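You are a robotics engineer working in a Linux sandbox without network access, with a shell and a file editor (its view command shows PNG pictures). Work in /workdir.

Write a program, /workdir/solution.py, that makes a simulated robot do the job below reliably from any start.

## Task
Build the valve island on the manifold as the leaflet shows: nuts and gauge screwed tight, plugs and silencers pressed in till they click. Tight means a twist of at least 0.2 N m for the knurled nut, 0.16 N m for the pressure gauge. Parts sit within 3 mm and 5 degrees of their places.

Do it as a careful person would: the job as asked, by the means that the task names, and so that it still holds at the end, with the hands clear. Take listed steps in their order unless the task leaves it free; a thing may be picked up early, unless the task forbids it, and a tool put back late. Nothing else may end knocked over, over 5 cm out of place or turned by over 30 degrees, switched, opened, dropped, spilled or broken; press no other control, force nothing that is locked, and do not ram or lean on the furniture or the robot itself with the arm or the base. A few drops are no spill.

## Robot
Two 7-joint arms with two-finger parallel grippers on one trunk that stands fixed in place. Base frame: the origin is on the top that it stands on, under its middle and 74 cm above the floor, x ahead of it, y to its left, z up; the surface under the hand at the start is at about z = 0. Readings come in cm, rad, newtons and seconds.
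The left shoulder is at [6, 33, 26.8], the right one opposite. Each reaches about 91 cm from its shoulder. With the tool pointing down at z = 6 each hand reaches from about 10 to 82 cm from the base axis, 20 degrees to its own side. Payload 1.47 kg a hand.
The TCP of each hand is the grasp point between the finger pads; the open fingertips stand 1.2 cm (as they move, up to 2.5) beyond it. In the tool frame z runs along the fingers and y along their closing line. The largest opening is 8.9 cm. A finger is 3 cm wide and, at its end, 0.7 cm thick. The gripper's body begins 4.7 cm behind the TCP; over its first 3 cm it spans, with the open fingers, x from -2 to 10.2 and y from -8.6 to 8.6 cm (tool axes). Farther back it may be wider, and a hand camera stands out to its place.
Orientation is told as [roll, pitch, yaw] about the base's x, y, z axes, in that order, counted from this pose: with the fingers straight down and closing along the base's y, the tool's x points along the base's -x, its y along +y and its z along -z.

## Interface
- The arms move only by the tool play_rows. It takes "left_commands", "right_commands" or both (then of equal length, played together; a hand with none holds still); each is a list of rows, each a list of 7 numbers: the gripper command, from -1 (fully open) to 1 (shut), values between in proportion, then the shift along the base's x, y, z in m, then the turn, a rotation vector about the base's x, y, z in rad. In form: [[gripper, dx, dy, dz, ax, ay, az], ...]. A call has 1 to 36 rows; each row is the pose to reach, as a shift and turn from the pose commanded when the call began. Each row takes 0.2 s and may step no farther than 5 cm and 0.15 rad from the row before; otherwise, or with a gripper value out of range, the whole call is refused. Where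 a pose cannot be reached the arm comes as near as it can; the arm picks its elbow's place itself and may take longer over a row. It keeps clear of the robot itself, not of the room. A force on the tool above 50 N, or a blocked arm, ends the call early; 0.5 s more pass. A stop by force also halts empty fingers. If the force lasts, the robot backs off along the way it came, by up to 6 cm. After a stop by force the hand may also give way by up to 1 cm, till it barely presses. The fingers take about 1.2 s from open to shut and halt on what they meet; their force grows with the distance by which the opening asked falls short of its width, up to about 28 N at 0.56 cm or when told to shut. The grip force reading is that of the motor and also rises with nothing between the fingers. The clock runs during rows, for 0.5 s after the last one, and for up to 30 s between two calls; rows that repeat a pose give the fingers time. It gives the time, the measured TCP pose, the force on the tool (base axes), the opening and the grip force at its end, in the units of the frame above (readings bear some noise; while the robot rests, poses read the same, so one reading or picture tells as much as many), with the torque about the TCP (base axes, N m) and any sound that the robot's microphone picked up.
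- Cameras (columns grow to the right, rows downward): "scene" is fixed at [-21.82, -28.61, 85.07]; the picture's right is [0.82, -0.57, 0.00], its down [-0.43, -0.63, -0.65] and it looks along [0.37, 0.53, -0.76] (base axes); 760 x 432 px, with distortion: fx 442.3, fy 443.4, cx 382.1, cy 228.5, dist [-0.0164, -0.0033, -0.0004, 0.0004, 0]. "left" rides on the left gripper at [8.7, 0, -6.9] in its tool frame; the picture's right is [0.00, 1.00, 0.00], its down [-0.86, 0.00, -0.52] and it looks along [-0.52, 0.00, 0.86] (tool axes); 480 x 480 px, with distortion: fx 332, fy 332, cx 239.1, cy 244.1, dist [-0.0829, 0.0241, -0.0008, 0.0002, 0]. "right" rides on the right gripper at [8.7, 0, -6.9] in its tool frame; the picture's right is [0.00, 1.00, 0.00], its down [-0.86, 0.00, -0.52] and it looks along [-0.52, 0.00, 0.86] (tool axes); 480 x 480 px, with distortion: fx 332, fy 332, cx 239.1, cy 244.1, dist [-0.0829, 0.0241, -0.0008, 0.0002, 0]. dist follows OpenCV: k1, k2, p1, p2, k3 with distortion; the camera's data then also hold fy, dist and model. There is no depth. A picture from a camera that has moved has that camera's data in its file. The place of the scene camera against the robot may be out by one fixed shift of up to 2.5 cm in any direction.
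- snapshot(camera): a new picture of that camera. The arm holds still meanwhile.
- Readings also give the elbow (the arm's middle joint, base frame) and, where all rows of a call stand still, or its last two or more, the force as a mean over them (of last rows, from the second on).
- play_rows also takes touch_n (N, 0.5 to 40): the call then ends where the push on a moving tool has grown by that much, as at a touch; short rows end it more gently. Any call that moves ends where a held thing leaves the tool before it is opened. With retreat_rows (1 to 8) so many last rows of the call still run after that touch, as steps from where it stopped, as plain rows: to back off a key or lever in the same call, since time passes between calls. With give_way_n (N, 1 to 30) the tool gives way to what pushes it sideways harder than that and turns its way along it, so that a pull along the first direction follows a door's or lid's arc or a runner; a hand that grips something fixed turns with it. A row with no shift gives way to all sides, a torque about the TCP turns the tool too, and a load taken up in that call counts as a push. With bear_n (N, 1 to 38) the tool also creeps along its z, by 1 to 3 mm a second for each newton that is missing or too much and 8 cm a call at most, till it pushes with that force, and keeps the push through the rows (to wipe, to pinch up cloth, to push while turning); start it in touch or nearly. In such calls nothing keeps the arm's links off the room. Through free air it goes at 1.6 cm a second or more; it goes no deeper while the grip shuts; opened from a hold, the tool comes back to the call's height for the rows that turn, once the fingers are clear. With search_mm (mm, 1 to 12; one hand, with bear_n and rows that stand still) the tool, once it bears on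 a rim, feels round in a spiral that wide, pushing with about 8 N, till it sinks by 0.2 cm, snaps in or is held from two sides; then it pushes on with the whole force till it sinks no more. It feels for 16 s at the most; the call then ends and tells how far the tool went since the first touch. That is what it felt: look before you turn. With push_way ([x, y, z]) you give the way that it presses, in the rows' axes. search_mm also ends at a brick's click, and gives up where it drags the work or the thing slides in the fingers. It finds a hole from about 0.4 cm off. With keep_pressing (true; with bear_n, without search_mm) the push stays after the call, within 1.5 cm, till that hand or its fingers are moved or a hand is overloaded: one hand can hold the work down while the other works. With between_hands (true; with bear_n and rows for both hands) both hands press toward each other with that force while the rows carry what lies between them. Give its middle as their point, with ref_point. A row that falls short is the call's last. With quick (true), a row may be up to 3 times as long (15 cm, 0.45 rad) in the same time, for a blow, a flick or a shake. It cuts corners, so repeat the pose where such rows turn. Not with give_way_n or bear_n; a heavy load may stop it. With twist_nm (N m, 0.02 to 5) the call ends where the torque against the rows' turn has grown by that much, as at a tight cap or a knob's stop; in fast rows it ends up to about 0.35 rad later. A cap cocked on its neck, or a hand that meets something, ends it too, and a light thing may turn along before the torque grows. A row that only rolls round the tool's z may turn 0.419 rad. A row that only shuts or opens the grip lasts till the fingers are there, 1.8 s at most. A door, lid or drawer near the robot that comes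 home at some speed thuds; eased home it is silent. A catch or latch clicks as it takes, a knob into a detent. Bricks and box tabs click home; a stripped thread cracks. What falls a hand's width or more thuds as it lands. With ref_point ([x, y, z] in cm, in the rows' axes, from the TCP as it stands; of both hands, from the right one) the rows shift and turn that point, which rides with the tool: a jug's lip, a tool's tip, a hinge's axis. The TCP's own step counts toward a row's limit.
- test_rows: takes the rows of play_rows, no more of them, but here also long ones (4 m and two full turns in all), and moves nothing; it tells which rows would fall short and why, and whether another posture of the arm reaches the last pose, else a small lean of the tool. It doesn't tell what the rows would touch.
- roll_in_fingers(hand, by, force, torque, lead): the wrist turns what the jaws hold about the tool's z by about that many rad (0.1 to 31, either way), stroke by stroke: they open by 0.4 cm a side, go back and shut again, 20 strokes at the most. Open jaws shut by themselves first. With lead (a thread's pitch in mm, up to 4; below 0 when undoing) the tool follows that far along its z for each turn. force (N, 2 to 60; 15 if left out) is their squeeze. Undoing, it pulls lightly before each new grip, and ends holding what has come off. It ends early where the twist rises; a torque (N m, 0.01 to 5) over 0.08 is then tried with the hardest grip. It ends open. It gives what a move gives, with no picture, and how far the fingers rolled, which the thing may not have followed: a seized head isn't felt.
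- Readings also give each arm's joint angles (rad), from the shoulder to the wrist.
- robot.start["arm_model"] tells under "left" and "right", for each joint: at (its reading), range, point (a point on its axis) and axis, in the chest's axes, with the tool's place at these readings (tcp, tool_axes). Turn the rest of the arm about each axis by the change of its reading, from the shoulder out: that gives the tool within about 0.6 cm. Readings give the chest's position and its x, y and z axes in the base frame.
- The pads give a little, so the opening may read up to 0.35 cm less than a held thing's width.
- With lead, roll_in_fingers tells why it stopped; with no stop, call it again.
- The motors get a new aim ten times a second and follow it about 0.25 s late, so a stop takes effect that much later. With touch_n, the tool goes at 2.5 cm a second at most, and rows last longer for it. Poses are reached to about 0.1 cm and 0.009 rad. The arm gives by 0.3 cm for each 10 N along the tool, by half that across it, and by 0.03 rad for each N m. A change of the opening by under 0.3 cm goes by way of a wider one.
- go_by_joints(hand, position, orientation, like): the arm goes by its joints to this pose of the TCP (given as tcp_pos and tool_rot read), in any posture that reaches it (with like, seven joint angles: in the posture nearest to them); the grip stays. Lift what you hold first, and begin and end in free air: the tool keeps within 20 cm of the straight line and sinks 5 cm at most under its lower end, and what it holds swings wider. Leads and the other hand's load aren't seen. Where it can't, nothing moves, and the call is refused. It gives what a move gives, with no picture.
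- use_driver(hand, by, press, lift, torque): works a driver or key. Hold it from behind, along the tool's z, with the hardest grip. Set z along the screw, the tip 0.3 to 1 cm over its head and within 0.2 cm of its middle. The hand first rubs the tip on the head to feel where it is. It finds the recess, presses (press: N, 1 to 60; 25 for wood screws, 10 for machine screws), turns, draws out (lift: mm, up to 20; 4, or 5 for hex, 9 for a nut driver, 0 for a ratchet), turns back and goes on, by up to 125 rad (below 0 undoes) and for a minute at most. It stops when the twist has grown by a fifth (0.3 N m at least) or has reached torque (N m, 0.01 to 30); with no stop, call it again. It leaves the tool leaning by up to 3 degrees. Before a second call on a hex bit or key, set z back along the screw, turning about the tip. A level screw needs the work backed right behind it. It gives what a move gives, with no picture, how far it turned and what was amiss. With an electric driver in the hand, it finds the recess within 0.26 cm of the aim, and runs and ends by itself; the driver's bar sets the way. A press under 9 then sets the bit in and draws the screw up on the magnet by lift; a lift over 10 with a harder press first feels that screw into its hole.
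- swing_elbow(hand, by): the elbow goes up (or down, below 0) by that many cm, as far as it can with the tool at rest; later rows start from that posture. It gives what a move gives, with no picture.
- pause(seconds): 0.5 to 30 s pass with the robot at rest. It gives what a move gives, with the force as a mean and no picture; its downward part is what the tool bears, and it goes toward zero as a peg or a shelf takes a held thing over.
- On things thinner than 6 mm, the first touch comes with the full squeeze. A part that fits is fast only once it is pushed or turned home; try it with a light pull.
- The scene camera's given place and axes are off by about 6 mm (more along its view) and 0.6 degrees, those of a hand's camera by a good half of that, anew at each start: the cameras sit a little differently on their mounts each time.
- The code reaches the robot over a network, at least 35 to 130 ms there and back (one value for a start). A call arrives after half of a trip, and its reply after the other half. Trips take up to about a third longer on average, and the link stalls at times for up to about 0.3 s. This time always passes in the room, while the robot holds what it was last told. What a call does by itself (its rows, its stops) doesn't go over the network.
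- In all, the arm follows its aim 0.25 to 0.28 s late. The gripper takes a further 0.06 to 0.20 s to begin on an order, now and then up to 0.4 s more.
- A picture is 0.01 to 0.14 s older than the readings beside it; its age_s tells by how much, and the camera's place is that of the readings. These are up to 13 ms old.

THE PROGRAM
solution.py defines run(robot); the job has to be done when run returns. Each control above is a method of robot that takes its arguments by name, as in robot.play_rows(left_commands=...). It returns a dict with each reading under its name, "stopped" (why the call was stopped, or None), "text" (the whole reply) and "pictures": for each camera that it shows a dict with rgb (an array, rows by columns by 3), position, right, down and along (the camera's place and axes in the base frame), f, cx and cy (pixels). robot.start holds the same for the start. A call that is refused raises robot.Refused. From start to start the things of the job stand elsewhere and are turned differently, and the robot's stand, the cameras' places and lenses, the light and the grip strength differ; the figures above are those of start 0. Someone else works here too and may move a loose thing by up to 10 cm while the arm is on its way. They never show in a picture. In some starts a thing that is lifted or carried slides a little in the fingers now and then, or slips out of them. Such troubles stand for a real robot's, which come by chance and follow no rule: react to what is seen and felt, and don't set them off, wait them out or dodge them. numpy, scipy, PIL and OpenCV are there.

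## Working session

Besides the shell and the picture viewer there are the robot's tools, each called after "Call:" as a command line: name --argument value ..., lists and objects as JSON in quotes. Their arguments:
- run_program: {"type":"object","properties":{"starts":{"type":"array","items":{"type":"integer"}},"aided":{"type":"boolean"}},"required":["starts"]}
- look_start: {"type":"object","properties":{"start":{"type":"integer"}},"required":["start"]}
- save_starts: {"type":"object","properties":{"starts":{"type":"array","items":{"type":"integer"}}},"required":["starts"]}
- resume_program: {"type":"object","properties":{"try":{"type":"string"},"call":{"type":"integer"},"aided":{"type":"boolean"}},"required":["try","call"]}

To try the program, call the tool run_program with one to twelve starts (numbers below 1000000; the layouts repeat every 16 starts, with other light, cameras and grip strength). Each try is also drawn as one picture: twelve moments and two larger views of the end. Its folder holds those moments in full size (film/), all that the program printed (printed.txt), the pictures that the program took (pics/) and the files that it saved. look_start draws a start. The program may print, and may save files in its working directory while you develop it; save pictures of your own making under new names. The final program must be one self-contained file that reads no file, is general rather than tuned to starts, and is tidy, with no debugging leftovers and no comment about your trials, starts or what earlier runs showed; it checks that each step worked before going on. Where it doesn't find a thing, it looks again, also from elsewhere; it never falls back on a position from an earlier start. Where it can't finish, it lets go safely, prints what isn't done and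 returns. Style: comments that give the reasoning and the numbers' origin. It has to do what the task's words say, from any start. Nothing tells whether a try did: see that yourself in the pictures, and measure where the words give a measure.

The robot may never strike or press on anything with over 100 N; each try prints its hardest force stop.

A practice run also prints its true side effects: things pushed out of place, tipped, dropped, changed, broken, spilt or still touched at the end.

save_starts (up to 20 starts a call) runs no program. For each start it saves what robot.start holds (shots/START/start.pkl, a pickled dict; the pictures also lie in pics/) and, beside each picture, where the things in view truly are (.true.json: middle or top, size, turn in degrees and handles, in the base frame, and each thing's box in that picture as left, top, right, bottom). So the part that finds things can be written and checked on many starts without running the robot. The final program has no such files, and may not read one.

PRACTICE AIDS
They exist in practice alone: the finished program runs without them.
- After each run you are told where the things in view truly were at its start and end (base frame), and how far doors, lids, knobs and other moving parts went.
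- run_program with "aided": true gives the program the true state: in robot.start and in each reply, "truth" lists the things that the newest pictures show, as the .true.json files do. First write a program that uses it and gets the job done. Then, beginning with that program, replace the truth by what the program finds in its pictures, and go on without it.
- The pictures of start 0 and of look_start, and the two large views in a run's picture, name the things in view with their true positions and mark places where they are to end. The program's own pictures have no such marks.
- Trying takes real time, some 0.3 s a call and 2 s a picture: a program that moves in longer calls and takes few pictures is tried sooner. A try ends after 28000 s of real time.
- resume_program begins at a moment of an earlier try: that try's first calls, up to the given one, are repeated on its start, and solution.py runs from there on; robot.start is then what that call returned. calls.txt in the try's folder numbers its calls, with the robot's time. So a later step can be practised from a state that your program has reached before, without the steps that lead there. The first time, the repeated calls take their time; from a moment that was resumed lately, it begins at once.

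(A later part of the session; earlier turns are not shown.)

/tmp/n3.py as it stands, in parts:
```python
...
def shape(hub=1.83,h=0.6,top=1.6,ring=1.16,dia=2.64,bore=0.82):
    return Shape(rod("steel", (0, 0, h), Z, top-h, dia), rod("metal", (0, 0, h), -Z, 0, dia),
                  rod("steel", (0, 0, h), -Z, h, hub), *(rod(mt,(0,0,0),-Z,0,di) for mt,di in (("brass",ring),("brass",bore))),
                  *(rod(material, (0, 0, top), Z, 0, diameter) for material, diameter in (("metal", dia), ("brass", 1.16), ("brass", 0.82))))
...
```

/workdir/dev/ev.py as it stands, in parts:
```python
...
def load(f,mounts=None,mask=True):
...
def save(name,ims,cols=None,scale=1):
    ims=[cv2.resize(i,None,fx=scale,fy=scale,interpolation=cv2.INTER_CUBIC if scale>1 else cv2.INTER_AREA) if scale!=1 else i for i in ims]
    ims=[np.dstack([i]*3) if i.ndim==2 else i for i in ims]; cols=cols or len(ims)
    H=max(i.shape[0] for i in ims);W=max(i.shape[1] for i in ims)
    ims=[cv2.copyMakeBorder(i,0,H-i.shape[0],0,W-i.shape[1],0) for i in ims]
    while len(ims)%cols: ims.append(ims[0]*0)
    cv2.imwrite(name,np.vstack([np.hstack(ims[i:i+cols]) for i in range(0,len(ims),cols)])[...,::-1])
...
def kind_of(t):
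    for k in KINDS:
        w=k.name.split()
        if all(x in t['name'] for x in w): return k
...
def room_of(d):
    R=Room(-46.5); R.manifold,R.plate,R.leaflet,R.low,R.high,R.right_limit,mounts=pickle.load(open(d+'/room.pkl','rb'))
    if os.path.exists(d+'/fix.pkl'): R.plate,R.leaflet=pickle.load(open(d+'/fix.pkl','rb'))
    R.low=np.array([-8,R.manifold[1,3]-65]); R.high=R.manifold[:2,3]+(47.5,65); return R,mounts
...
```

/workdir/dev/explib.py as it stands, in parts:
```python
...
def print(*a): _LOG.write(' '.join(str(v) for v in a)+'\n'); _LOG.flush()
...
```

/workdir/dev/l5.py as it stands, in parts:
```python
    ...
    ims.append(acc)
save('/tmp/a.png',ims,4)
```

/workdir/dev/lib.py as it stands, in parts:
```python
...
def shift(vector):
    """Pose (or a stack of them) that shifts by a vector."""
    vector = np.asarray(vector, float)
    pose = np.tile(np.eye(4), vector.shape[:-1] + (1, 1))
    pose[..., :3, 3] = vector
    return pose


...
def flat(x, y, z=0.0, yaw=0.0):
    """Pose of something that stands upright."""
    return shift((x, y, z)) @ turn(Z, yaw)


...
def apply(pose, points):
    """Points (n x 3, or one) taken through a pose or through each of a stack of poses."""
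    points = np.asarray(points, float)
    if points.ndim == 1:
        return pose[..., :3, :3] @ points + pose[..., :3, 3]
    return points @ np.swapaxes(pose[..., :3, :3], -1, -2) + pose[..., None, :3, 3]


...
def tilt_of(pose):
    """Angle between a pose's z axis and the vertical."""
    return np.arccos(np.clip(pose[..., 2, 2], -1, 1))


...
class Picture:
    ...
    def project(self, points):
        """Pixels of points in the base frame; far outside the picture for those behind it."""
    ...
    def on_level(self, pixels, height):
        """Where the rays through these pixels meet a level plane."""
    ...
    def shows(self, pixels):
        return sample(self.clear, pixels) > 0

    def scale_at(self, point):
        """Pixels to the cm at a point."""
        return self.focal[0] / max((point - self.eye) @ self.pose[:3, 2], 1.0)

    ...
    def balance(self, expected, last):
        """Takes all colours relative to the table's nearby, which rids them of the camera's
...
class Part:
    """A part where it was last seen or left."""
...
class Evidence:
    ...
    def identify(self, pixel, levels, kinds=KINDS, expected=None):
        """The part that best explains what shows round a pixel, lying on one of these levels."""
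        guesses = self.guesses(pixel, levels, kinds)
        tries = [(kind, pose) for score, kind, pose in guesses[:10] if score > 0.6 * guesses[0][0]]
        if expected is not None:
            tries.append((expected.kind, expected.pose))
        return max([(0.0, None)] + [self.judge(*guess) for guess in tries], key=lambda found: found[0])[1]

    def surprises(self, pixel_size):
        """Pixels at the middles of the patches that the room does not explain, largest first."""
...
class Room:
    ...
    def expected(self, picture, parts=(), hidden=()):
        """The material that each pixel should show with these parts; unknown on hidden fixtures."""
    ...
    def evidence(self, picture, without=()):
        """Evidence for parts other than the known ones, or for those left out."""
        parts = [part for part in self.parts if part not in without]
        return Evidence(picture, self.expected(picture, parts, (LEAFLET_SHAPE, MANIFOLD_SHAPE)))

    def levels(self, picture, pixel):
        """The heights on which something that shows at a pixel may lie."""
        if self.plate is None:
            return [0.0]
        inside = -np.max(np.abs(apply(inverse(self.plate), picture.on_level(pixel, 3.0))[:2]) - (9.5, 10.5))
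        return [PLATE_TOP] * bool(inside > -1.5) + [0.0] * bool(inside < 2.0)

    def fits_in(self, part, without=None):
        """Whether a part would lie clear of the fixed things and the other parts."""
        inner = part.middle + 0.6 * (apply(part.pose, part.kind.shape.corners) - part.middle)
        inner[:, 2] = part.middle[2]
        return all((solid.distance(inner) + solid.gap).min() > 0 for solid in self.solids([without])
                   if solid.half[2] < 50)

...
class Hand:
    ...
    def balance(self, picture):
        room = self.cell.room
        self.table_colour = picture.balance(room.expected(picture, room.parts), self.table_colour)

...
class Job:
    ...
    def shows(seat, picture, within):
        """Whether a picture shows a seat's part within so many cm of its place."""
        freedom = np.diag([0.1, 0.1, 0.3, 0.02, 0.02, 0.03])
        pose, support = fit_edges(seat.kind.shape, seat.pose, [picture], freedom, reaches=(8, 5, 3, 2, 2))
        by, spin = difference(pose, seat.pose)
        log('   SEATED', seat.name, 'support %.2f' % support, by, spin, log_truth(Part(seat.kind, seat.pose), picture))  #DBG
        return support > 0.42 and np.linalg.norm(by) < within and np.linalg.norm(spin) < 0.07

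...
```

```bash
cd /workdir; cat /tmp/sub.py; cat dev/build.py; grep -nE "refused|TROUBLE|no view|picture" runs/025_start96/log.txt | cut -c1-220 | tail -20; tail -3 runs/025_start96/printed.txt | cut -c1-300
```

```text
def sub(f,a,b):
    f='/workdir/dev/src/'+f; s=open(f).read(); assert s.count(a)==1,(f,a[:60],s.count(a)); open(f,'w').write(s.replace(a,b))
def between(f,a,z,b):
    f='/workdir/dev/src/'+f; s=open(f).read(); assert s.count(a)==1,(f,a[:60],s.count(a)); i=s.index(a); j=s.index(z,i); open(f,'w').write(s[:i]+b+s[j:])
import sys,glob,re,os
# build.py [final] [extra script] [-x prefix ...]
args=sys.argv[1:]; final='final' in args
parts=sorted(glob.glob('/workdir/dev/src/*.py'))
upto=[a for a in args if a.isdigit()]
if upto: parts=[p for p in parts if int(os.path.basename(p)[:2])<=int(upto[0])]
if final: parts=[p for p in parts if 'debug' not in p]
src=''.join(open(p).read() for p in parts+[a for a in args if a.endswith('.py')])
if final: src=''.join(l for l in src.splitlines(True) if '#DBG' not in l)
out='/workdir/dev/lib.py' if 'lib' in args else '/workdir/solution.py'
open(out,'w').write(src.rstrip()+'\n'); compile(src,out,'exec'); print(out,src.count('\n'),'lines')
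7:  15.5    picture 0 right over
10:  19.5    picture 1 right over
14:  23.1    picture 2 right over
19:  29.6    picture 3 left over
22:  31.9    picture 4 left over
25:  35.0    picture 5 left over
33:  40.6    picture 6 left cal
38:  49.5    picture 7 left cal
42:  51.4    refused left False [ 1.1  -0.41 -0.04  2.65 -0.27  1.39  2.75] [-0.55 -1.1   0.    3.08  0.46  1.47 -2.23] t["refused"])
45:  55.2    refused left False [ 0.27 -0.76 -0.02  2.86  0.09  1.43  0.26] [-0.55 -1.1   0.    3.08  0.46  1.47 -2.23] t["refused"])
48:  57.5    refused left False [-0.12 -0.92 -0.02  2.97  0.26  1.45 -0.97] [-0.55 -1.1   0.    3.08  0.46  1.47 -2.23] t["refused"])
51:  59.2    refused left False [-0.34 -1.01 -0.    3.02  0.37  1.46 -1.61] [-0.55 -1.1   0.    3.08  0.46  1.47 -2.23] t["refused"])
54:  60.5    refused left False [-0.46 -1.05  0.01  3.05  0.42  1.47 -1.94] [-0.55 -1.1   0.    3.08  0.46  1.47 -2.23] t["refused"])
Stopped, the left arm is refused its way. Not done: all of it.
done None 64.8
```

```bash
cd /workdir; grep -nE "SEAT|TROUBLE|DROPPED|plan |gripped|hold |SLIP|pressed|height|new |gone " runs/025_start100/log.txt | awk 'NR>19' | cut -c1-210 | head -120
```

```text
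102:  64.7    plan blue valve [46.88 29.19  1.7 ] tilt 0 sharp 7 direct left cost 1.9 w2.6 0.3 at [46.92 28.96  3.15] lean 0 open 3.8 q [ 0.1  -0.02  0.    2.42 -0.    0.74 -1.29] | 0.4 at [ 26.   -12.59   5.95
108:  94.1    plan blue valve [46.91 29.17  1.7 ] tilt 0 sharp 18 direct left cost 1.6 w2.6 0.0 at [46.95 28.94  3.15] lean 0 open 3.8 q [ 0.1  -0.01  0.    2.42 -0.    0.74 -1.28] | 0.4 at [ 26.   -12.59   5.9
116: 104.0    gripped blue valve support 0.64 [-0.02  0.01 -0.01] [-0.  0. -0.] TRUTH off [ 0.03 -0.01 -0.1 ] dyaw 0.0 tilt 0.1/0
122: 112.5    DROPPED blue valve [49.05 33.11 17.85]
123: 112.5 TROUBLE dropped on purpose
126: 114.2    new blue valve [50.77 32.24  1.28] ] yaw -149.8 tilt 90.0 [3.41 1.   0.92] 11.70
127: 114.2    plan blue valve [50.77 32.24  1.28] tilt 90 sharp 12 RESTAGE left cost 20.5 w3.0 1.1 at [53.1  33.84  3.18] lean 15 open 4.2 q [-0.08  0.37  0.    1.88  0.12  1.13  0.38] | 5.6 at [56.21 29.9   7.
132: 126.4    plan blue valve [50.78 32.2   1.28] tilt 90 sharp 16 RESTAGE left cost 20.3 w3.0 0.8 at [53.1  33.8   3.18] lean 15 open 4.2 q [-0.08  0.37  0.    1.88  0.12  1.13  0.38] | 5.6 at [56.21 29.9   7.
139: 140.7    gripped blue valve support 0.80 [-0.07  0.    0.04] [-0.  0. -0.] TRUTH off [-0.    0.07 -0.02] dyaw 67.2 tilt 90.0/90
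142: 143.1    plan blue valve [50.78 32.2   1.28] tilt 90 sharp 16 RESTAGE left cost 17.5 w3.0 5.6 at [56.21 29.92  7.26] lean 75 open 3.8 q [-0.51  0.79  0.    1.64  1.01  1.68 -2.53]
154: 164.7    plan blue valve [55.99 27.95  4.41] tilt 90 sharp 5 direct left cost 6.2 w2.6 2.3 at [54.43 27.96  3.91] lean 45 open 3.8 q [ 0.25  0.14  0.    2.87  0.29 -0.66 -0.05] | 2.8 at [ 26.26 -12.59   6.
159: 171.1    plan blue valve [56.02 28.    4.41] tilt 90 sharp 19 direct left cost 5.5 w2.6 1.7 at [54.46 28.01  3.91] lean 45 open 3.8 q [ 0.25  0.14  0.    2.87  0.28 -0.66 -0.05] | 2.6 at [ 26.26 -12.59   6
165: 179.2    gripped blue valve support 0.52 [-0.    0.02 -0.  ] [-0.    0.01 -0.  ] TRUTH off [ 0.12 -0.02 -0.09] dyaw 117.0 tilt 90.1/90
168: 182.2    plan blue valve [56.02 28.    4.41] tilt 90 sharp 19 direct left cost 2.6 w2.6 2.6 at [ 26.18 -12.59   6.11] lean 45 open 3.4 q [ 1.5   0.14  0.    2.2  -0.97  1.02 -1.01]
175: 189.9    hold blue valve support 0.58 TRUTH off [ 0.07  0.01 -0.13] dyaw 0.1 tilt 0.2/0
179: 197.5       height 5.86 
181: 200.1       height 0.94 
183: 203.0       height -0.10 
188: 207.6    SEATED blue valve of station 1 support 0.85 [ 0.08 -0.03 -0.1 ] [-0. -0. -0.] TRUTH off [ 0.07  0.01 -0.1 ] dyaw 0.1 tilt 0.0/0
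189: 207.6 SEAT gold valve of station 2
190: 207.6    plan gold valve [12.36 -6.47  1.7 ] tilt 0 sharp 11 direct left cost 1.9 w2.6 0.2 at [13.04 -6.08  3.15] lean 0 open 3.8 q [ 1.39 -0.06  0.    2.47 -0.    0.73 -1.23] | 0.3 at [ 24.99 -18.19   5.9
195: 210.8    plan gold valve [12.36 -6.46  1.7 ] tilt 0 sharp 18 direct left cost 1.8 w2.6 0.0 at [13.05 -6.07  3.15] lean 0 open 3.8 q [ 1.39 -0.06  0.    2.47 -0.    0.73 -1.23] | 0.3 at [ 24.99 -18.19   5.9
201: 219.0    gripped gold valve support 0.84 [-0.01  0.    0.01] [ 0.    0.   -0.01] TRUTH off [-0.04  0.04 -0.1 ] dyaw -0.2 tilt 0.1/0
207: 225.9    DROPPED gold valve [10.79 -8.19 16.18]
208: 225.9 TROUBLE dropped on purpose
211: 227.2    new gold valve [11.44 -9.24  1.7 ]  ] yaw -147.3 tilt 0.0 [3.45 0.97 0.77] 10.44
212: 227.2    plan gold valve [11.44 -9.24  1.7 ] tilt 0 sharp 10 direct left cost 1.9 w2.6 0.1 at [12.96 -8.26  3.15] lean 0 open 3.8 q [ 1.4   0.01  0.    2.39 -0.    0.74 -1.17] | 0.3 at [ 23.98 -18.2    5.9
217: 231.0    plan gold valve [11.46 -9.23  1.7 ] tilt 0 sharp 19 direct left cost 1.8 w2.6 0.0 at [12.97 -8.26  3.15] lean 0 open 3.8 q [ 1.4   0.01  0.    2.39 -0.    0.74 -1.16] | 0.3 at [ 23.98 -18.2    5.9
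223: 238.9    gripped gold valve support 0.74 [-0.03  0.01  0.02] [ 0.  0. -0.] TRUTH off [-0.04 -0.04 -0.1 ] dyaw 0.0 tilt 0.0/0
226: 241.1    plan gold valve [11.46 -9.23  1.7 ] tilt 0 sharp 19 direct left cost 0.3 w2.6 0.3 at [ 23.99 -18.2    6.  ] lean 0 open 3.4 q [1.23 0.29 0.   1.82 0.   1.03 1.23]
229: 244.6    hold gold valve support 0.70 TRUTH off [ 0.01 -0.01 -0.03] dyaw 0.1 tilt 0.2/0
235: 253.6       height 5.80 
237: 254.8       height 5.49 
239: 263.3       height 5.16 
241: 264.4       height 5.14 
243: 281.6       height 5.05 
246: 284.9       height 5.05 
249: 287.5       height 5.05 
253: 290.9       height 5.10 
257: 294.5       height 5.12 
261: 298.0       height 5.16 
265: 301.7       height 5.21 
269: 305.3       height 5.22 
273: 308.0 TROUBLE the gold valve of station 2 sticks 5.2 cm above its place
274: 308.0    plan gold valve [11.46 -9.23  1.7 ] tilt 0 sharp 19 RESTAGE left cost 9.3 w2.6 0.3 at [38.73 12.73  3.2 ] lean 0 open 3.4 q [ 0.55 -0.1   0.    2.51  0.    0.73  1.34]
281: 321.4    plan gold valve [40.02 13.95  1.7 ] tilt 0 sharp 5 direct left cost 1.5 w2.6 0.0 at [40.18 14.12  3.15] lean 0 open 3.8 q [ 0.5  -0.08  0.    2.5   0.    0.72  1.29] | 0.3 at [ 26.01 -18.19   5.95
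285: 322.5    plan gold valve [40.05 14.    1.7 ] tilt 0 sharp 19 direct left cost 1.5 w2.6 0.0 at [40.22 14.16  3.15] lean 0 open 3.8 q [ 0.5  -0.08  0.    2.49 -0.    0.73  1.28] | 0.3 at [ 26.01 -18.19   5.9
294: 333.1    gripped gold valve support 0.75 [-0.03  0.    0.04] [-0.   -0.01  0.  ] TRUTH off [ 0.02  0.03 -0.1 ] dyaw -0.4 tilt 0.1/0
297: 335.3    plan gold valve [40.05 14.    1.7 ] tilt 0 sharp 19 direct left cost 0.3 w2.6 0.3 at [ 26.01 -18.19   5.92] lean 0 open 3.4 q [1.2  0.31 0.   1.79 0.   1.04 1.2 ]
300: 337.7    hold gold valve support 0.75 TRUTH off [ 0.02 -0.05 -0.04] dyaw 0.1 tilt 0.2/0
303: 344.6       height 5.72 
305: 347.2       height 1.01 
307: 350.3       height 0.01 
312: 354.4    SEATED gold valve of station 2 support 0.87 [ 0.04 -0.03  0.04] [-0.   -0.02  0.  ] TRUTH off [ 0.08  0.01 -0.1 ] dyaw 0.1 tilt 0.0/0
313: 354.4 SEAT coil of station 1
314: 354.4    plan coil [32.45 28.69  1.38] tilt 0 sharp 11 direct left cost 1.5 w2.8 0.5 at [33.14 28.05  3.08] lean 0 open 4.0 q [ 0.18 -0.5   0.    2.87 -0.    0.77 -0.57] | 0.4 at [ 27.14 -12.59   8.88] lea
319: 358.8    plan coil [32.42 28.68  1.38] tilt 0 sharp 17 direct left cost 1.4 w2.8 0.1 at [33.11 28.05  3.08] lean 0 open 4.0 q [ 0.18 -0.5   0.    2.87 -0.    0.77 -0.56] | 0.8 at [ 27.14 -12.59   8.88] lea
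325: 366.7    gripped coil support 0.73 [-0.02 -0.02 -0.01] [-0. -0. -0.] TRUTH off [-0.04  0.02 -0.02] dyaw 0.3 tilt 0.0/0
331: 373.9    DROPPED coil [28.14 28.34 12.52]
332: 373.9 TROUBLE dropped on purpose
335: 375.6    new coil [29.68 28.79  1.4 ]  ] yaw -50.7 tilt 90.0 [2.18 1.   0.8 ] 11.49
336: 375.6    plan coil [29.68 28.79  1.4 ] tilt 90 sharp 11 RESTAGE left cost 22.4 w2.8 6.2 at [28.91 29.73  2.91] lean 60 open 4.0 q [-1.98  0.67  0.5   2.74 -2.53 -0.7   0.15] | 1.4 at [40.93 33.07  5.01] le
344: 393.1    plan coil [29.69 28.8   1.4 ] tilt 90 sharp 17 RESTAGE left cost 32.9 w2.8 8.9 at [29.95 28.49  3.64] lean 75 open 4.0 q [-2.52  1.47  1.    2.58  2.72 -0.73  1.29] | 7.7 at [39.76 32.    3.38] le
345: 393.1    plan coil [29.69 28.8   1.4 ] tilt 90 sharp 17 RESTAGE right cost 32.6 w2.8 0.6 at [29.69 28.8   3.09] lean 0 open 4.0 q [ 1.2   0.78  0.    1.24 -0.    1.12 -1.05] | 0.4 at [ 52.   -62.     3.09]
355: 419.8    plan coil [29.7  28.76  1.4 ] tilt 90 sharp 17 RESTAGE right cost 31.9 w2.8 0.1 at [29.7  28.76  3.09] lean 0 open 4.0 q [ 1.2   0.78  0.    1.24 -0.    1.12 -1.06] | 0.2 at [22.   20.    3.09] le
361: 432.1    gripped coil support 0.88 [ 0.04 -0.   -0.04] [-0.    0.01 -0.  ] TRUTH off [ 0.01 -0.04  0.  ] dyaw 2.4 tilt 89.9/90
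364: 434.5    plan coil [29.7  28.76  1.4 ] tilt 90 sharp 17 RESTAGE right cost 30.2 w2.8 0.2 at [22.04 19.97  3.18] lean 0 open 3.5 q [ 1.28  0.4   0.    1.85 -0.    0.89 -1.08]
371: 446.4    plan coil [22.03 20.05  1.4 ] tilt 90 sharp 5 RESTAGE right cost 39.7 w2.8 0.1 at [22.04 20.05  3.09] lean 0 open 4.0 q [ 1.28  0.41  0.    1.85  0.    0.89 -1.08] | 0.1 at [22.   20.    3.09] lea
376: 455.1    plan coil [21.72 19.76  1.4 ] tilt 90 sharp 20 RESTAGE right cost 40.5 w2.8 0.5 at [21.73 19.76  3.09] lean 0 open 4.0 q [ 1.28  0.4   0.    1.87  0.    0.88 -1.07] | 0.4 at [ 52.   -62.     3.09]
383: 466.8    plan coil [21.72 19.73  1.4 ] tilt 90 sharp 17 RESTAGE right cost 39.7 w2.8 0.1 at [21.72 19.73  3.09] lean 0 open 4.0 q [ 1.28  0.39  0.    1.87 -0.    0.88 -1.07] | 0.1 at [22.   20.    3.09] le
390: 476.3    gripped coil support 0.75 [ 0.   -0.    0.01] [ 0. -0. -0.] TRUTH off [ 0.03 -0.06  0.  ] dyaw 101.0 tilt 89.9/90
393: 478.5    plan coil [21.72 19.73  1.4 ] tilt 90 sharp 17 RESTAGE right cost 38.1 w2.8 0.1 at [21.97 20.04  3.07] lean 0 open 3.5 q [ 1.28  0.4   0.    1.85  0.    0.88 -1.08]
400: 489.7    plan coil [22.02 20.04  1.4 ] tilt 90 sharp 5 RESTAGE right cost 47.8 w2.8 0.1 at [22.02 20.04  3.1 ] lean 0 open 4.0 q [ 1.28  0.4   0.    1.85 -0.    0.88 -1.08] | 0.1 at [34.   20.    3.09] lea
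405: 498.2    plan coil [22.02 20.08  1.4 ] tilt 90 sharp 20 RESTAGE right cost 48.6 w2.8 0.5 at [22.02 20.08  3.1 ] lean 0 open 4.0 q [ 1.28  0.4   0.    1.85 -0.    0.88 -1.08] | 0.5 at [40.   14.    3.09] le
412: 509.2    plan coil [22.02 20.06  1.4 ] tilt 90 sharp 17 RESTAGE right cost 47.8 w2.8 0.1 at [22.02 20.07  3.09] lean 0 open 4.0 q [ 1.28  0.41  0.    1.85 -0.    0.89 -1.08] | 0.1 at [34.   20.    3.09] le
419: 519.0    gripped coil support 0.81 [-0.01 -0.01 -0.01] [ 0. -0. -0.] TRUTH off [ 0.03 -0.02 -0.  ] dyaw 79.2 tilt 90.1/90
422: 521.2    plan coil [22.02 20.06  1.4 ] tilt 90 sharp 17 RESTAGE right cost 46.2 w2.8 0.2 at [34.   20.01  3.04] lean 0 open 3.5 q [ 1.08  0.55  0.    1.63  0.01  0.96 -1.28]
429: 532.6    plan coil [33.99 20.1   1.4 ] tilt 90 sharp 5 RESTAGE right cost 44.4 w2.8 1.4 at [33.78 20.32  3.29] lean 30 open 4.0 q [ 1.31  0.84  0.    1.19 -0.45  1.41 -0.9 ] | 4.2 at [23.34 18.67  4.1 ] le
434: 546.6    plan coil [34.01 20.11  1.38] tilt 180 sharp 20 RESTAGE right cost 43.9 w2.8 2.4 at [33.93 20.2   3.13] lean 45 open 4.0 q [0.76 0.61 0.   1.73 0.93 1.07 0.96] | 3.7 at [20.76 18.76  3.67] lean 45
442: 563.5    plan coil [33.9  20.23  1.38] tilt 180 sharp 19 RESTAGE right cost 43.3 w2.8 2.0 at [33.82 20.32  3.13] lean 45 open 4.0 q [0.76 0.6  0.   1.73 0.94 1.07 0.96] | 3.6 at [20.76 18.76  3.67] lean 45
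448: 576.2    gripped coil support 0.56 [ 0.01  0.   -0.08] [-0.    0.01 -0.  ] TRUTH off [-0.1   0.14 -0.12] dyaw -159.3 tilt 180.0/90
451: 578.4    plan coil [33.9  20.23  1.38] tilt 180 sharp 19 RESTAGE right cost 40.2 w2.8 3.6 at [20.78 18.78  3.66] lean 45 open 3.6 q [ 1.41  0.14  0.    2.41 -1.78  0.44  2.27]
461: 598.6    plan coil [22.02 20.09  3.79] tilt 90 sharp 5 direct left cost 7.3 w2.8 3.0 at [23.36 21.43  6.91] lean 60 open 4.0 q [-0.2   0.12  0.    2.47  0.5   1.53  0.29] | 2.5 at [ 23.08 -12.6    9.07] le
471: 613.1    plan coil [21.92 20.05  3.79] tilt 90 sharp 20 direct right cost 6.7 w2.8 1.9 at [23.19 18.8   5.01] lean 30 open 4.0 q [ 1.03  0.28  0.    2.07  0.74  0.8  -1.87] | 3.3 at [ 27.42 -12.59   8.95] 
478: 625.1    plan coil [21.92 20.01  3.79] tilt 90 sharp 17 direct right cost 6.2 w2.8 1.5 at [23.18 18.75  5.01] lean 30 open 4.0 q [ 1.03  0.28  0.    2.08  0.75  0.8  -1.86] | 3.2 at [ 27.42 -12.59   8.95] 
484: 633.6    gripped coil support 0.81 [-0.02  0.   -0.01] [-0.  0.  0.] TRUTH off [ 0.03  0.01 -0.01] dyaw 171.1 tilt 90.0/90
487: 635.8    plan coil [21.92 20.01  3.79] tilt 90 sharp 17 direct right cost 3.2 w2.8 3.2 at [ 27.5  -12.59   8.96] lean 60 open 3.6 q [0.4  0.39 0.   1.93 0.36 1.82 0.3 ]
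493: 641.2    hold coil support 0.90 TRUTH off [-0.02  0.    0.03] dyaw -179.9 tilt 0.1/180
497: 648.2       height 2.75 
499: 649.6       height 1.05 
501: 651.6       height 0.54 
504: 653.7       height 0.54 
508: 657.1       height 0.55 
512: 660.4       height 0.56 
516: 663.6       height 0.53 
520: 666.9       height 0.55 
524: 670.1       height 0.54 
534: 683.6    pressed coil of station 1 0.55
543: 695.4    gripped coil support 0.78 [-0.04 -0.01  0.02] [ 0.    0.02 -0.  ] TRUTH off [-0.    0.03  0.03] dyaw 179.9 tilt 0.1/179
546: 697.6 TROUBLE the top of the coil of station 1 was 0.6 cm off its height
547: 697.6    plan coil [ 26.2  -12.59   7.17] tilt 0 sharp 17 direct right cost 0.4 w2.8 0.4 at [ 27.13 -12.59   8.93] lean 0 open 3.6 q [ 0.77 -0.56  0.    2.7   0.    1.    0.76]
550: 698.4    hold coil support 0.78 TRUTH off [ 0.01 -0.05  0.06] dyaw 179.9 tilt 0.1/179
553: 702.8       height 3.91 
555: 712.3       height 0.54 
557: 713.6       height 0.54 
560: 715.9       height 0.54 
564: 719.2       height 0.55 
568: 722.3       height 0.54 
572: 725.7       height 0.54 
576: 729.1       height 0.53 
580: 732.5       height 0.55 
590: 744.8    pressed coil of station 1 0.53
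599: 756.3    gripped coil support 0.74 [-0.03  0.   -0.  ] [-0.    0.03 -0.  ] TRUTH off [-0.    0.01  0.01] dyaw 180.0 tilt 0.1/178
602: 758.5 TROUBLE the top of the coil of station 1 was 0.5 cm off its height
603: 758.5    plan coil [ 26.2  -12.59   7.17] tilt 0 sharp 17 direct right cost 0.4 w2.8 0.4 at [ 27.18 -12.59   8.84] lean 0 open 3.6 q [ 0.77 -0.56  0.    2.71 -0.    1.    0.76]
605: 758.5    hold coil support 0.77 TRUTH off [-0.04 -0.03 -0.03] dyaw 179.9 tilt 0.1/178
608: 764.5       height 2.81 
610: 765.9       height 1.07 
612: 767.6       height 0.54 
615: 769.7       height 0.54 
```

```bash
cd /workdir; sed -n '425,497p' runs/025_start100/log.txt | grep -E "picture|seen|plan|new|gone" | cut -c1-150; cat /tmp/n4.py
```

```text
 532.6    plan coil [33.99 20.1   1.4 ] tilt 90 sharp 5 RESTAGE right cost 44.4 w2.8 1.4 at [33.78 20.32  3.29] lean 30 open 4.0 q [ 1.31  0.84  0.   
 546.6    picture 45 left look
 546.6    plan coil [34.01 20.11  1.38] tilt 180 sharp 20 RESTAGE right cost 43.9 w2.8 2.4 at [33.93 20.2   3.13] lean 45 open 4.0 q [0.76 0.61 0.   1
 563.5    picture 46 right hover
 563.5    seen True sharp 19 TRUTH off [-0.1   0.13 -0.02] dyaw 25.8 tilt 180.0/90
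 563.5    plan coil [33.9  20.23  1.38] tilt 180 sharp 19 RESTAGE right cost 43.3 w2.8 2.0 at [33.82 20.32  3.13] lean 45 open 4.0 q [0.76 0.6  0.   1
 576.2    picture 47 right grip
 578.4    plan coil [33.9  20.23  1.38] tilt 180 sharp 19 RESTAGE right cost 40.2 w2.8 3.6 at [20.78 18.78  3.66] lean 45 open 3.6 q [ 1.41  0.14  0. 
 598.6    plan coil [22.02 20.09  3.79] tilt 90 sharp 5 direct left cost 7.3 w2.8 3.0 at [23.36 21.43  6.91] lean 60 open 4.0 q [-0.2   0.12  0.    2.
 608.0    picture 48 left hover
 608.0    seen True sharp 5 TRUTH off [ 0.02  0.09 -0.01] dyaw 90.0 tilt 89.9/90
 613.1    picture 49 left look
 613.1    plan coil [21.92 20.05  3.79] tilt 90 sharp 20 direct right cost 6.7 w2.8 1.9 at [23.19 18.8   5.01] lean 30 open 4.0 q [ 1.03  0.28  0.    
 625.1    picture 50 right hover
 625.1    seen True sharp 17 TRUTH off [-0.08  0.01 -0.01] dyaw -180.0 tilt 90.0/90
 625.1    plan coil [21.92 20.01  3.79] tilt 90 sharp 17 direct right cost 6.2 w2.8 1.5 at [23.18 18.75  5.01] lean 30 open 4.0 q [ 1.03  0.28  0.    
 633.6    picture 51 right grip
 635.8    plan coil [21.92 20.01  3.79] tilt 90 sharp 17 direct right cost 3.2 w2.8 3.2 at [ 27.5  -12.59   8.96] lean 60 open 3.6 q [0.4  0.39 0.   1
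 641.2    picture 52 right hold
import sys,re; sys.path.insert(0,'/workdir/dev')
from ev import *
d='/workdir/runs/024_start82'
R,Ps=pics_of(d,'p10[4-9]*,p1[1-6]*look*,p1[1-6]*over*')
sil=[t for t in all_truth(Ps) if 'silencer' in t['name'] or 'plug' in t['name'] or 'gauge' in t['name']]
for t in sil:
    if t['tilt']<3: k,T=true_pose(t); R.parts.append(Part(k,T,10))
for P in Ps:
    t=[t for t in P.truth if 'nut' in t['name'] and t['centre'][2]<4]
    pos=np.array(t[0]['centre'] if t else (15.9,-56.65,0.8) if P.d['time']<1670 else (28,12,.8))
    px=P.project(pos)
    if np.abs(px-240).max()>235 or not P.shows(px[None])[0]: continue
    ev=R.evidence(P); f=ev.identify(px,[0.0]); size=1/P.scale_at(P.on_level(P.centre,2.0))
    S=[s for s in ev.surprises(size) if np.linalg.norm(s-px)*size<1.5]
    res=[]
    for r in (0,2):
        T=NUT.rests[r]; T=moved(T,pos-apply(T,NUT.shape.middle)); T,sup=fit_edges(NUT.shape,T,[P]); res.append((ev.judge(NUT,T)[0],sup,*ev.score(NUT.shape,T)[1:]))
    print(os.path.basename(P.f),'T' if t else '-','%.0f'%P.scale_at(pos),'surprise',len(S),None if f is None else (f.kind.name,round(math.degrees(tilt_of(f.pose))),round(f.sharpness)),'up',np.array(res[0]),'down',np.array(res[1]))
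```

```bash
cd /workdir; export OMP_NUM_THREADS=1 OPENBLAS_NUM_THREADS=1; python dev/build.py lib >/dev/null; cat > /tmp/c1.py <<'E'
import sys; sys.path.insert(0,'/workdir/dev')
from ev import *
d='/workdir/runs/025_start100'
R,mounts=room_of(d); ims=[]
for n in (45,46,47,48,49,50,51,52):
    f=glob.glob(d+'/p%03d*'%n)[0]; P=load(f,mounts)
    c=[t for t in P.truth if 'coil' in t['name'] and np.linalg.norm(np.array(t['centre'][:2])-((34,20) if n<48 else (22,20) if n<52 else (26,-12.6)))<4]
    if not c: continue
    c=c[0]; px=P.project(np.array(c['centre'])); half=5.5*P.scale_at(np.array(c['centre'])); s=200/half
    M=np.array([[s,0,200-s*px[0]],[0,s,200-s*px[1]]]); im=cv2.warpAffine(P.rgb,M,(400,400),flags=cv2.INTER_CUBIC); im=(255*(im/255.)**0.55).astype(np.uint8)
    cv2.putText(im,'%d t%s'%(n,c['tilt']),(2,14),0,.5,(255,255,0),1); ims.append(im)
save('/tmp/a.png',ims,4)
E
rm -f /tmp/a.png; python /tmp/c1.py
```

```text
(no output)
```

View /tmp/a.png

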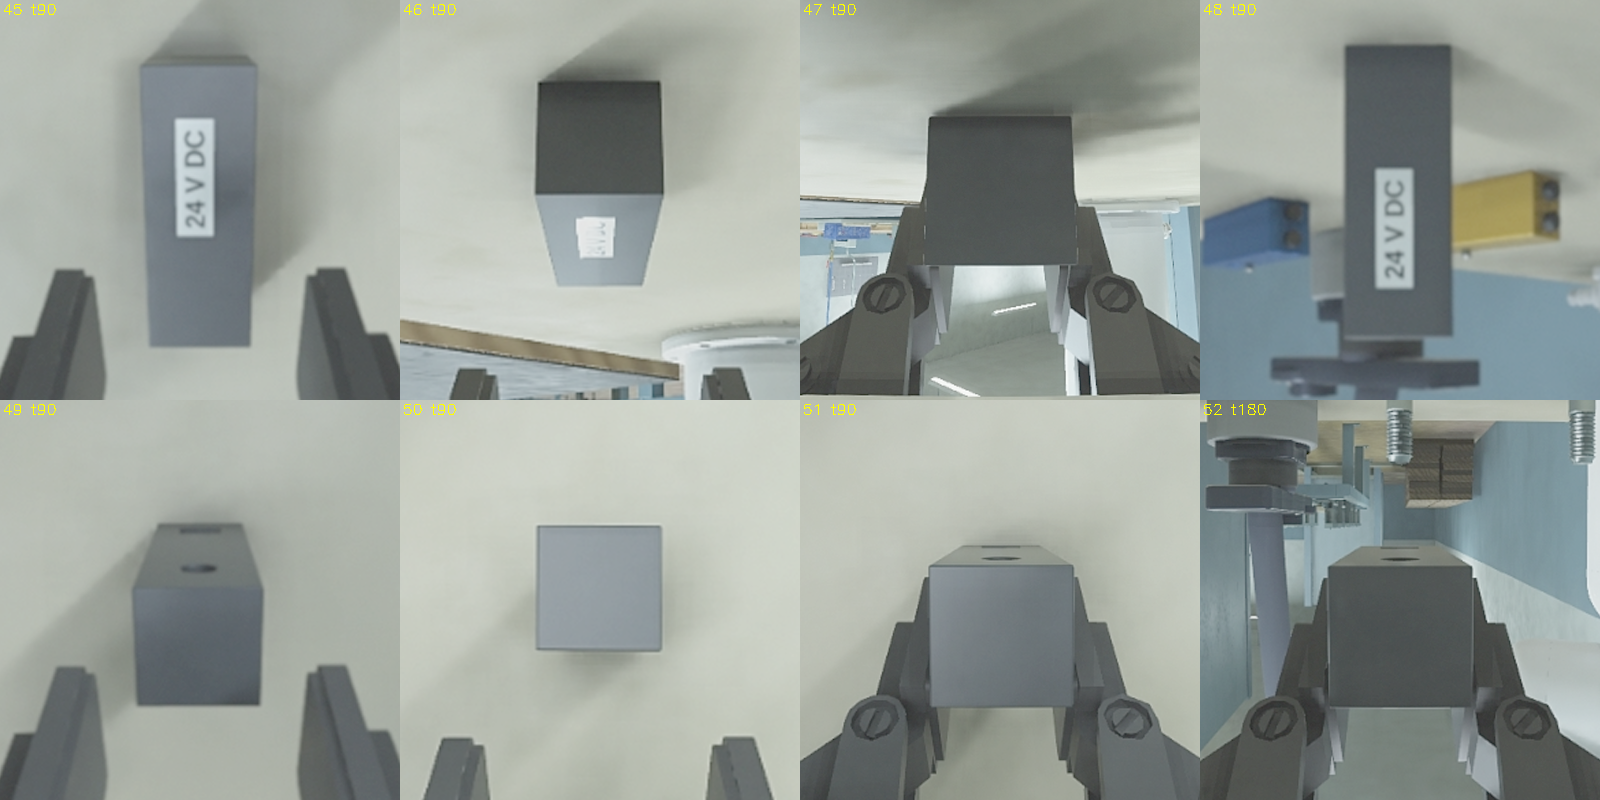

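```bash
cd /workdir; export OMP_NUM_THREADS=1 OPENBLAS_NUM_THREADS=1; cat > /tmp/f1.py <<'E'
# collect (picture file, truth) of fallen parts in run 025/024/020
import sys; sys.path.insert(0,'/workdir/dev')
from ev import *
import collections
out=[]
for d in sorted(glob.glob('/workdir/runs/025_*')+glob.glob('/workdir/runs/02[0-4]_*')):
    if not os.path.exists(d+'/room.pkl'): continue
    seen=collections.Counter()
    for f in sorted(glob.glob(d+'/p[0-9]*.pkl')):
        if not any(w in f for w in ('look','hover','over')): continue
        D=pickle.load(open(f,'rb'))
        for t in D['truth'] or []:
            k=kind_of(t)
            if k is None or t['centre'][2]<0: continue
            if t['tilt']>5:
                dist=np.linalg.norm(D['pose'][:3,3]-t['centre'])
                key=(k.name,tuple(np.round(t['centre'])),dist<25,dist<45)
                seen[key]+=1
                if seen[key]<=3: out.append((f,t,dist))
pickle.dump(out,open('/tmp/fallen.pkl','wb'))
c=collections.Counter((kind_of(t).name,int(round(t['tilt']/5)*5),round(t['centre'][2],1)) for f,t,d in out)
for k in sorted(c): print(k,c[k])
print(len(out))
E
time python /tmp/f1.py
```

```text
('blue valve', 90, 1.3) 40
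('blue valve', 90, 4.5) 12
('blue valve', 175, 1.7) 7
('coil', 90, 1.4) 25
('coil', 90, 3.8) 17
('gauge', 90, 2.1) 6
('gold valve', 40, 4.4) 9
('gold valve', 90, 1.3) 14
('gold valve', 90, 4.5) 4
('gold valve', 155, 1.7) 4
('gold valve', 175, 1.7) 5
('nut', 35, 1.1) 9
('nut', 60, 1.1) 9
('nut', 90, 1.2) 27
('nut', 90, 3.2) 9
('nut', 180, 0.8) 21
('plug', 35, 1.1) 60
('plug', 70, 1.4) 9
('plug', 90, 1.1) 108
('plug', 90, 1.6) 6
('plug', 90, 1.8) 62
('plug', 90, 3.1) 2
('silencer', 90, 0.8) 15
480
real	0m5.753s
user	0m1.236s
sys	0m0.614s
```

```bash
cd /workdir; export OMP_NUM_THREADS=1 OPENBLAS_NUM_THREADS=1; cat > /tmp/f2.py <<'E'
import sys; sys.path.insert(0,'/workdir/dev')
from ev import *
import collections
from multiprocessing import Pool
L=pickle.load(open('/tmp/fallen.pkl','rb'))
def upright_pose(t):
    k=kind_of(t); T=flat(0,0,0,math.radians(t['yaw']+90)); return k,shift(t['centre']-apply(T,k.shape.middle))@T
_last={}
def prep(f,t):
    d=os.path.dirname(f); R,mounts=room_of(d); P=load(f,mounts)
    R.parts=[Part(*upright_pose(u),10) for u in P.truth if kind_of(u) and u['tilt']<3]
    key=(d,P.hand)
    if key not in _last:
        for g in sorted(glob.glob(d+'/p00*over.pkl')):
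            Q=load(g,mounts)
            if Q.hand==P.hand: _last[key]=Q.balance(R.expected(Q),None); break
    P.balance(R.expected(P,R.parts),_last.get(key)); return R,P
def one(i):
    f,t,dist=L[i]; R,P=prep(f,t); pos=np.array(t['centre']); px=P.project(pos); k=kind_of(t)
    if np.abs(px-240).max()>215 or not P.shows(px[None]+np.array([[0,0],[12,0],[-12,0],[0,12],[0,-12]])).all(): return None
    if P.d['hold'][P.hand=='right'][0] is not None: return None
    ev=R.evidence(P); size=1/P.scale_at(P.on_level(P.centre,2.0))
    S=[s for s in ev.surprises(size) if np.linalg.norm(s-px)*size<k.shape.radius+.3]
    found=None
    for s in S[:2]:
        found=ev.identify(s,R.levels(P,s))
        if found: break
    res='nosurp' if not S else 'none' if found is None else 'KIND' if found.kind is not k else 'tilt' if abs(math.degrees(tilt_of(found.pose))-t['tilt'])>12 else 'pos' if np.linalg.norm(found.middle-pos)>0.6 else 'ok'
    if found is not None and res=='ok' and not R.fits_in(found): res='nofit'
    return i,res,P.scale_at(pos),None if found is None else (found.kind.name,round(math.degrees(tilt_of(found.pose))),round(found.sharpness))
if __name__=='__main__':
    idx=[i for i,(f,t,d) in enumerate(L) if len(sys.argv)<2 or any(w in t['name'] for w in sys.argv[1:])]
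    with Pool(2) as p: out=[r for r in p.map(one,idx,8) if r]
    pickle.dump(out,open('/tmp/fallen_res.pkl','wb'))
    G=collections.defaultdict(lambda:collections.defaultdict(list))
    for i,res,den,found in out:
        f,t,d=L[i]; G[(kind_of(t).name,int(round(t['tilt']/5)*5),round(t['centre'][2],1))]['near' if den>=13 else 'mid' if den>8 else 'far'].append(res if res=='ok' else '%s:%d'%(res,i))
    for k in sorted(G):
        print(k,' | '.join('%s %d/%d %s'%(r,G[k][r].count('ok'),len(G[k][r]),' '.join([x for x in G[k][r] if x!='ok'][:7])) for r in ('near','mid','far') if G[k][r]))
E
time python /tmp/f2.py
```

```text
('blue valve', 90, 1.3) near 18/18  | mid 7/7 
('blue valve', 90, 4.5) near 7/9 pos:264 pos:395 | mid 2/3 none:168
('blue valve', 175, 1.7) near 5/5  | mid 0/2 tilt:207 tilt:293
('coil', 90, 1.4) near 12/16 tilt:24 tilt:25 tilt:26 tilt:198 | mid 4/4  | far 1/1 
('coil', 90, 3.8) near 9/13 none:21 none:23 pos:27 tilt:29
('gold valve', 40, 4.4) near 0/3 none:267 tilt:271 none:273 | mid 0/2 tilt:266 tilt:272 | far 0/2 tilt:268 none:270
('gold valve', 90, 1.3) near 4/4  | mid 4/4 
('gold valve', 90, 4.5) near 3/4 nosurp:312
('gold valve', 155, 1.7) near 0/3 tilt:429 tilt:430 tilt:431 | mid 0/1 tilt:428
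('gold valve', 175, 1.7) near 3/4 tilt:435 | mid 1/1 
('nut', 35, 1.1) near 0/3 tilt:322 none:324 none:326 | mid 0/2 tilt:320 tilt:330 | far 0/2 tilt:321 tilt:329
('nut', 60, 1.1) near 1/1  | mid 1/1 
('nut', 90, 1.2) near 3/10 KIND:219 none:237 KIND:375 none:380 KIND:382 KIND:452 none:454 | mid 1/5 KIND:220 KIND:251 KIND:376 none:381 | far 0/5 none:221 KIND:222 none:229 KIND:233 KIND:377
('nut', 90, 3.2) near 0/3 none:442 none:444 none:449 | mid 2/3 KIND:445 | far 1/2 KIND:446
('nut', 180, 0.8) near 9/9  | mid 8/8  | far 2/2 
('plug', 35, 1.1) near 16/16  | mid 8/10 none:95 nosurp:228 | far 5/7 tilt:52 tilt:203
('plug', 70, 1.4) near 0/3 none:418 none:419 none:420 | mid 0/3 none:415 tilt:417 none:426 | far 0/2 tilt:422 tilt:425
('plug', 90, 1.1) near 28/31 pos:468 pos:472 pos:474 | mid 7/10 pos:456 pos:458 pos:470 | far 15/17 tilt:460 pos:462
('plug', 90, 1.6) near 2/3 pos:340 | mid 3/3 
('plug', 90, 1.8) near 12/14 none:81 none:83 | far 6/6 
('plug', 90, 3.1) near 0/1 none:283 | mid 1/1 
('silencer', 90, 0.8) near 6/7 none:427 | mid 4/4  | far 1/1 
real	1m38.256s
user	2m59.811s
sys	0m4.882s
```

```bash
cd /workdir; export OMP_NUM_THREADS=1 OPENBLAS_NUM_THREADS=1; cat > /tmp/f3.py <<'E'
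import sys; sys.path.insert(0,'/workdir/dev'); sys.path.insert(0,'/tmp')
from f2 import *
ims=[]; res={r[0]:r for r in pickle.load(open('/tmp/fallen_res.pkl','rb'))}
for i in map(int,sys.argv[1:]):
    f,t,dist=L[i]; R,mounts=room_of(os.path.dirname(f)); P=load(f,mounts); pos=np.array(t['centre']); px=P.project(pos); half=(1.5*kind_of(t).shape.radius+1)*P.scale_at(pos); s=130/half
    M=np.array([[s,0,130-s*px[0]],[0,s,130-s*px[1]]]); im=cv2.warpAffine(P.rgb,M,(260,260),flags=cv2.INTER_CUBIC); im=(255*(im/255.)**0.8).astype(np.uint8)
    cv2.putText(im,'%d t%s z%.1f %s'%(i,t['tilt'],pos[2],os.path.dirname(f)[-11:]),(2,14),0,.42,(255,0,0),1); cv2.putText(im,str(res.get(i,[0,0,0,''])[3]),(2,250),0,.42,(255,0,0),1); ims.append(im)
save('/tmp/a.png',ims,6)
E
rm -f /tmp/a.png; python /tmp/f3.py 24 25 198 21 23 29 267 271 429 435 312 264 322 324 219 237 375 380 382 452 442 444 418 419 468 472 81 427 283 340
```

```text
(no output)
```

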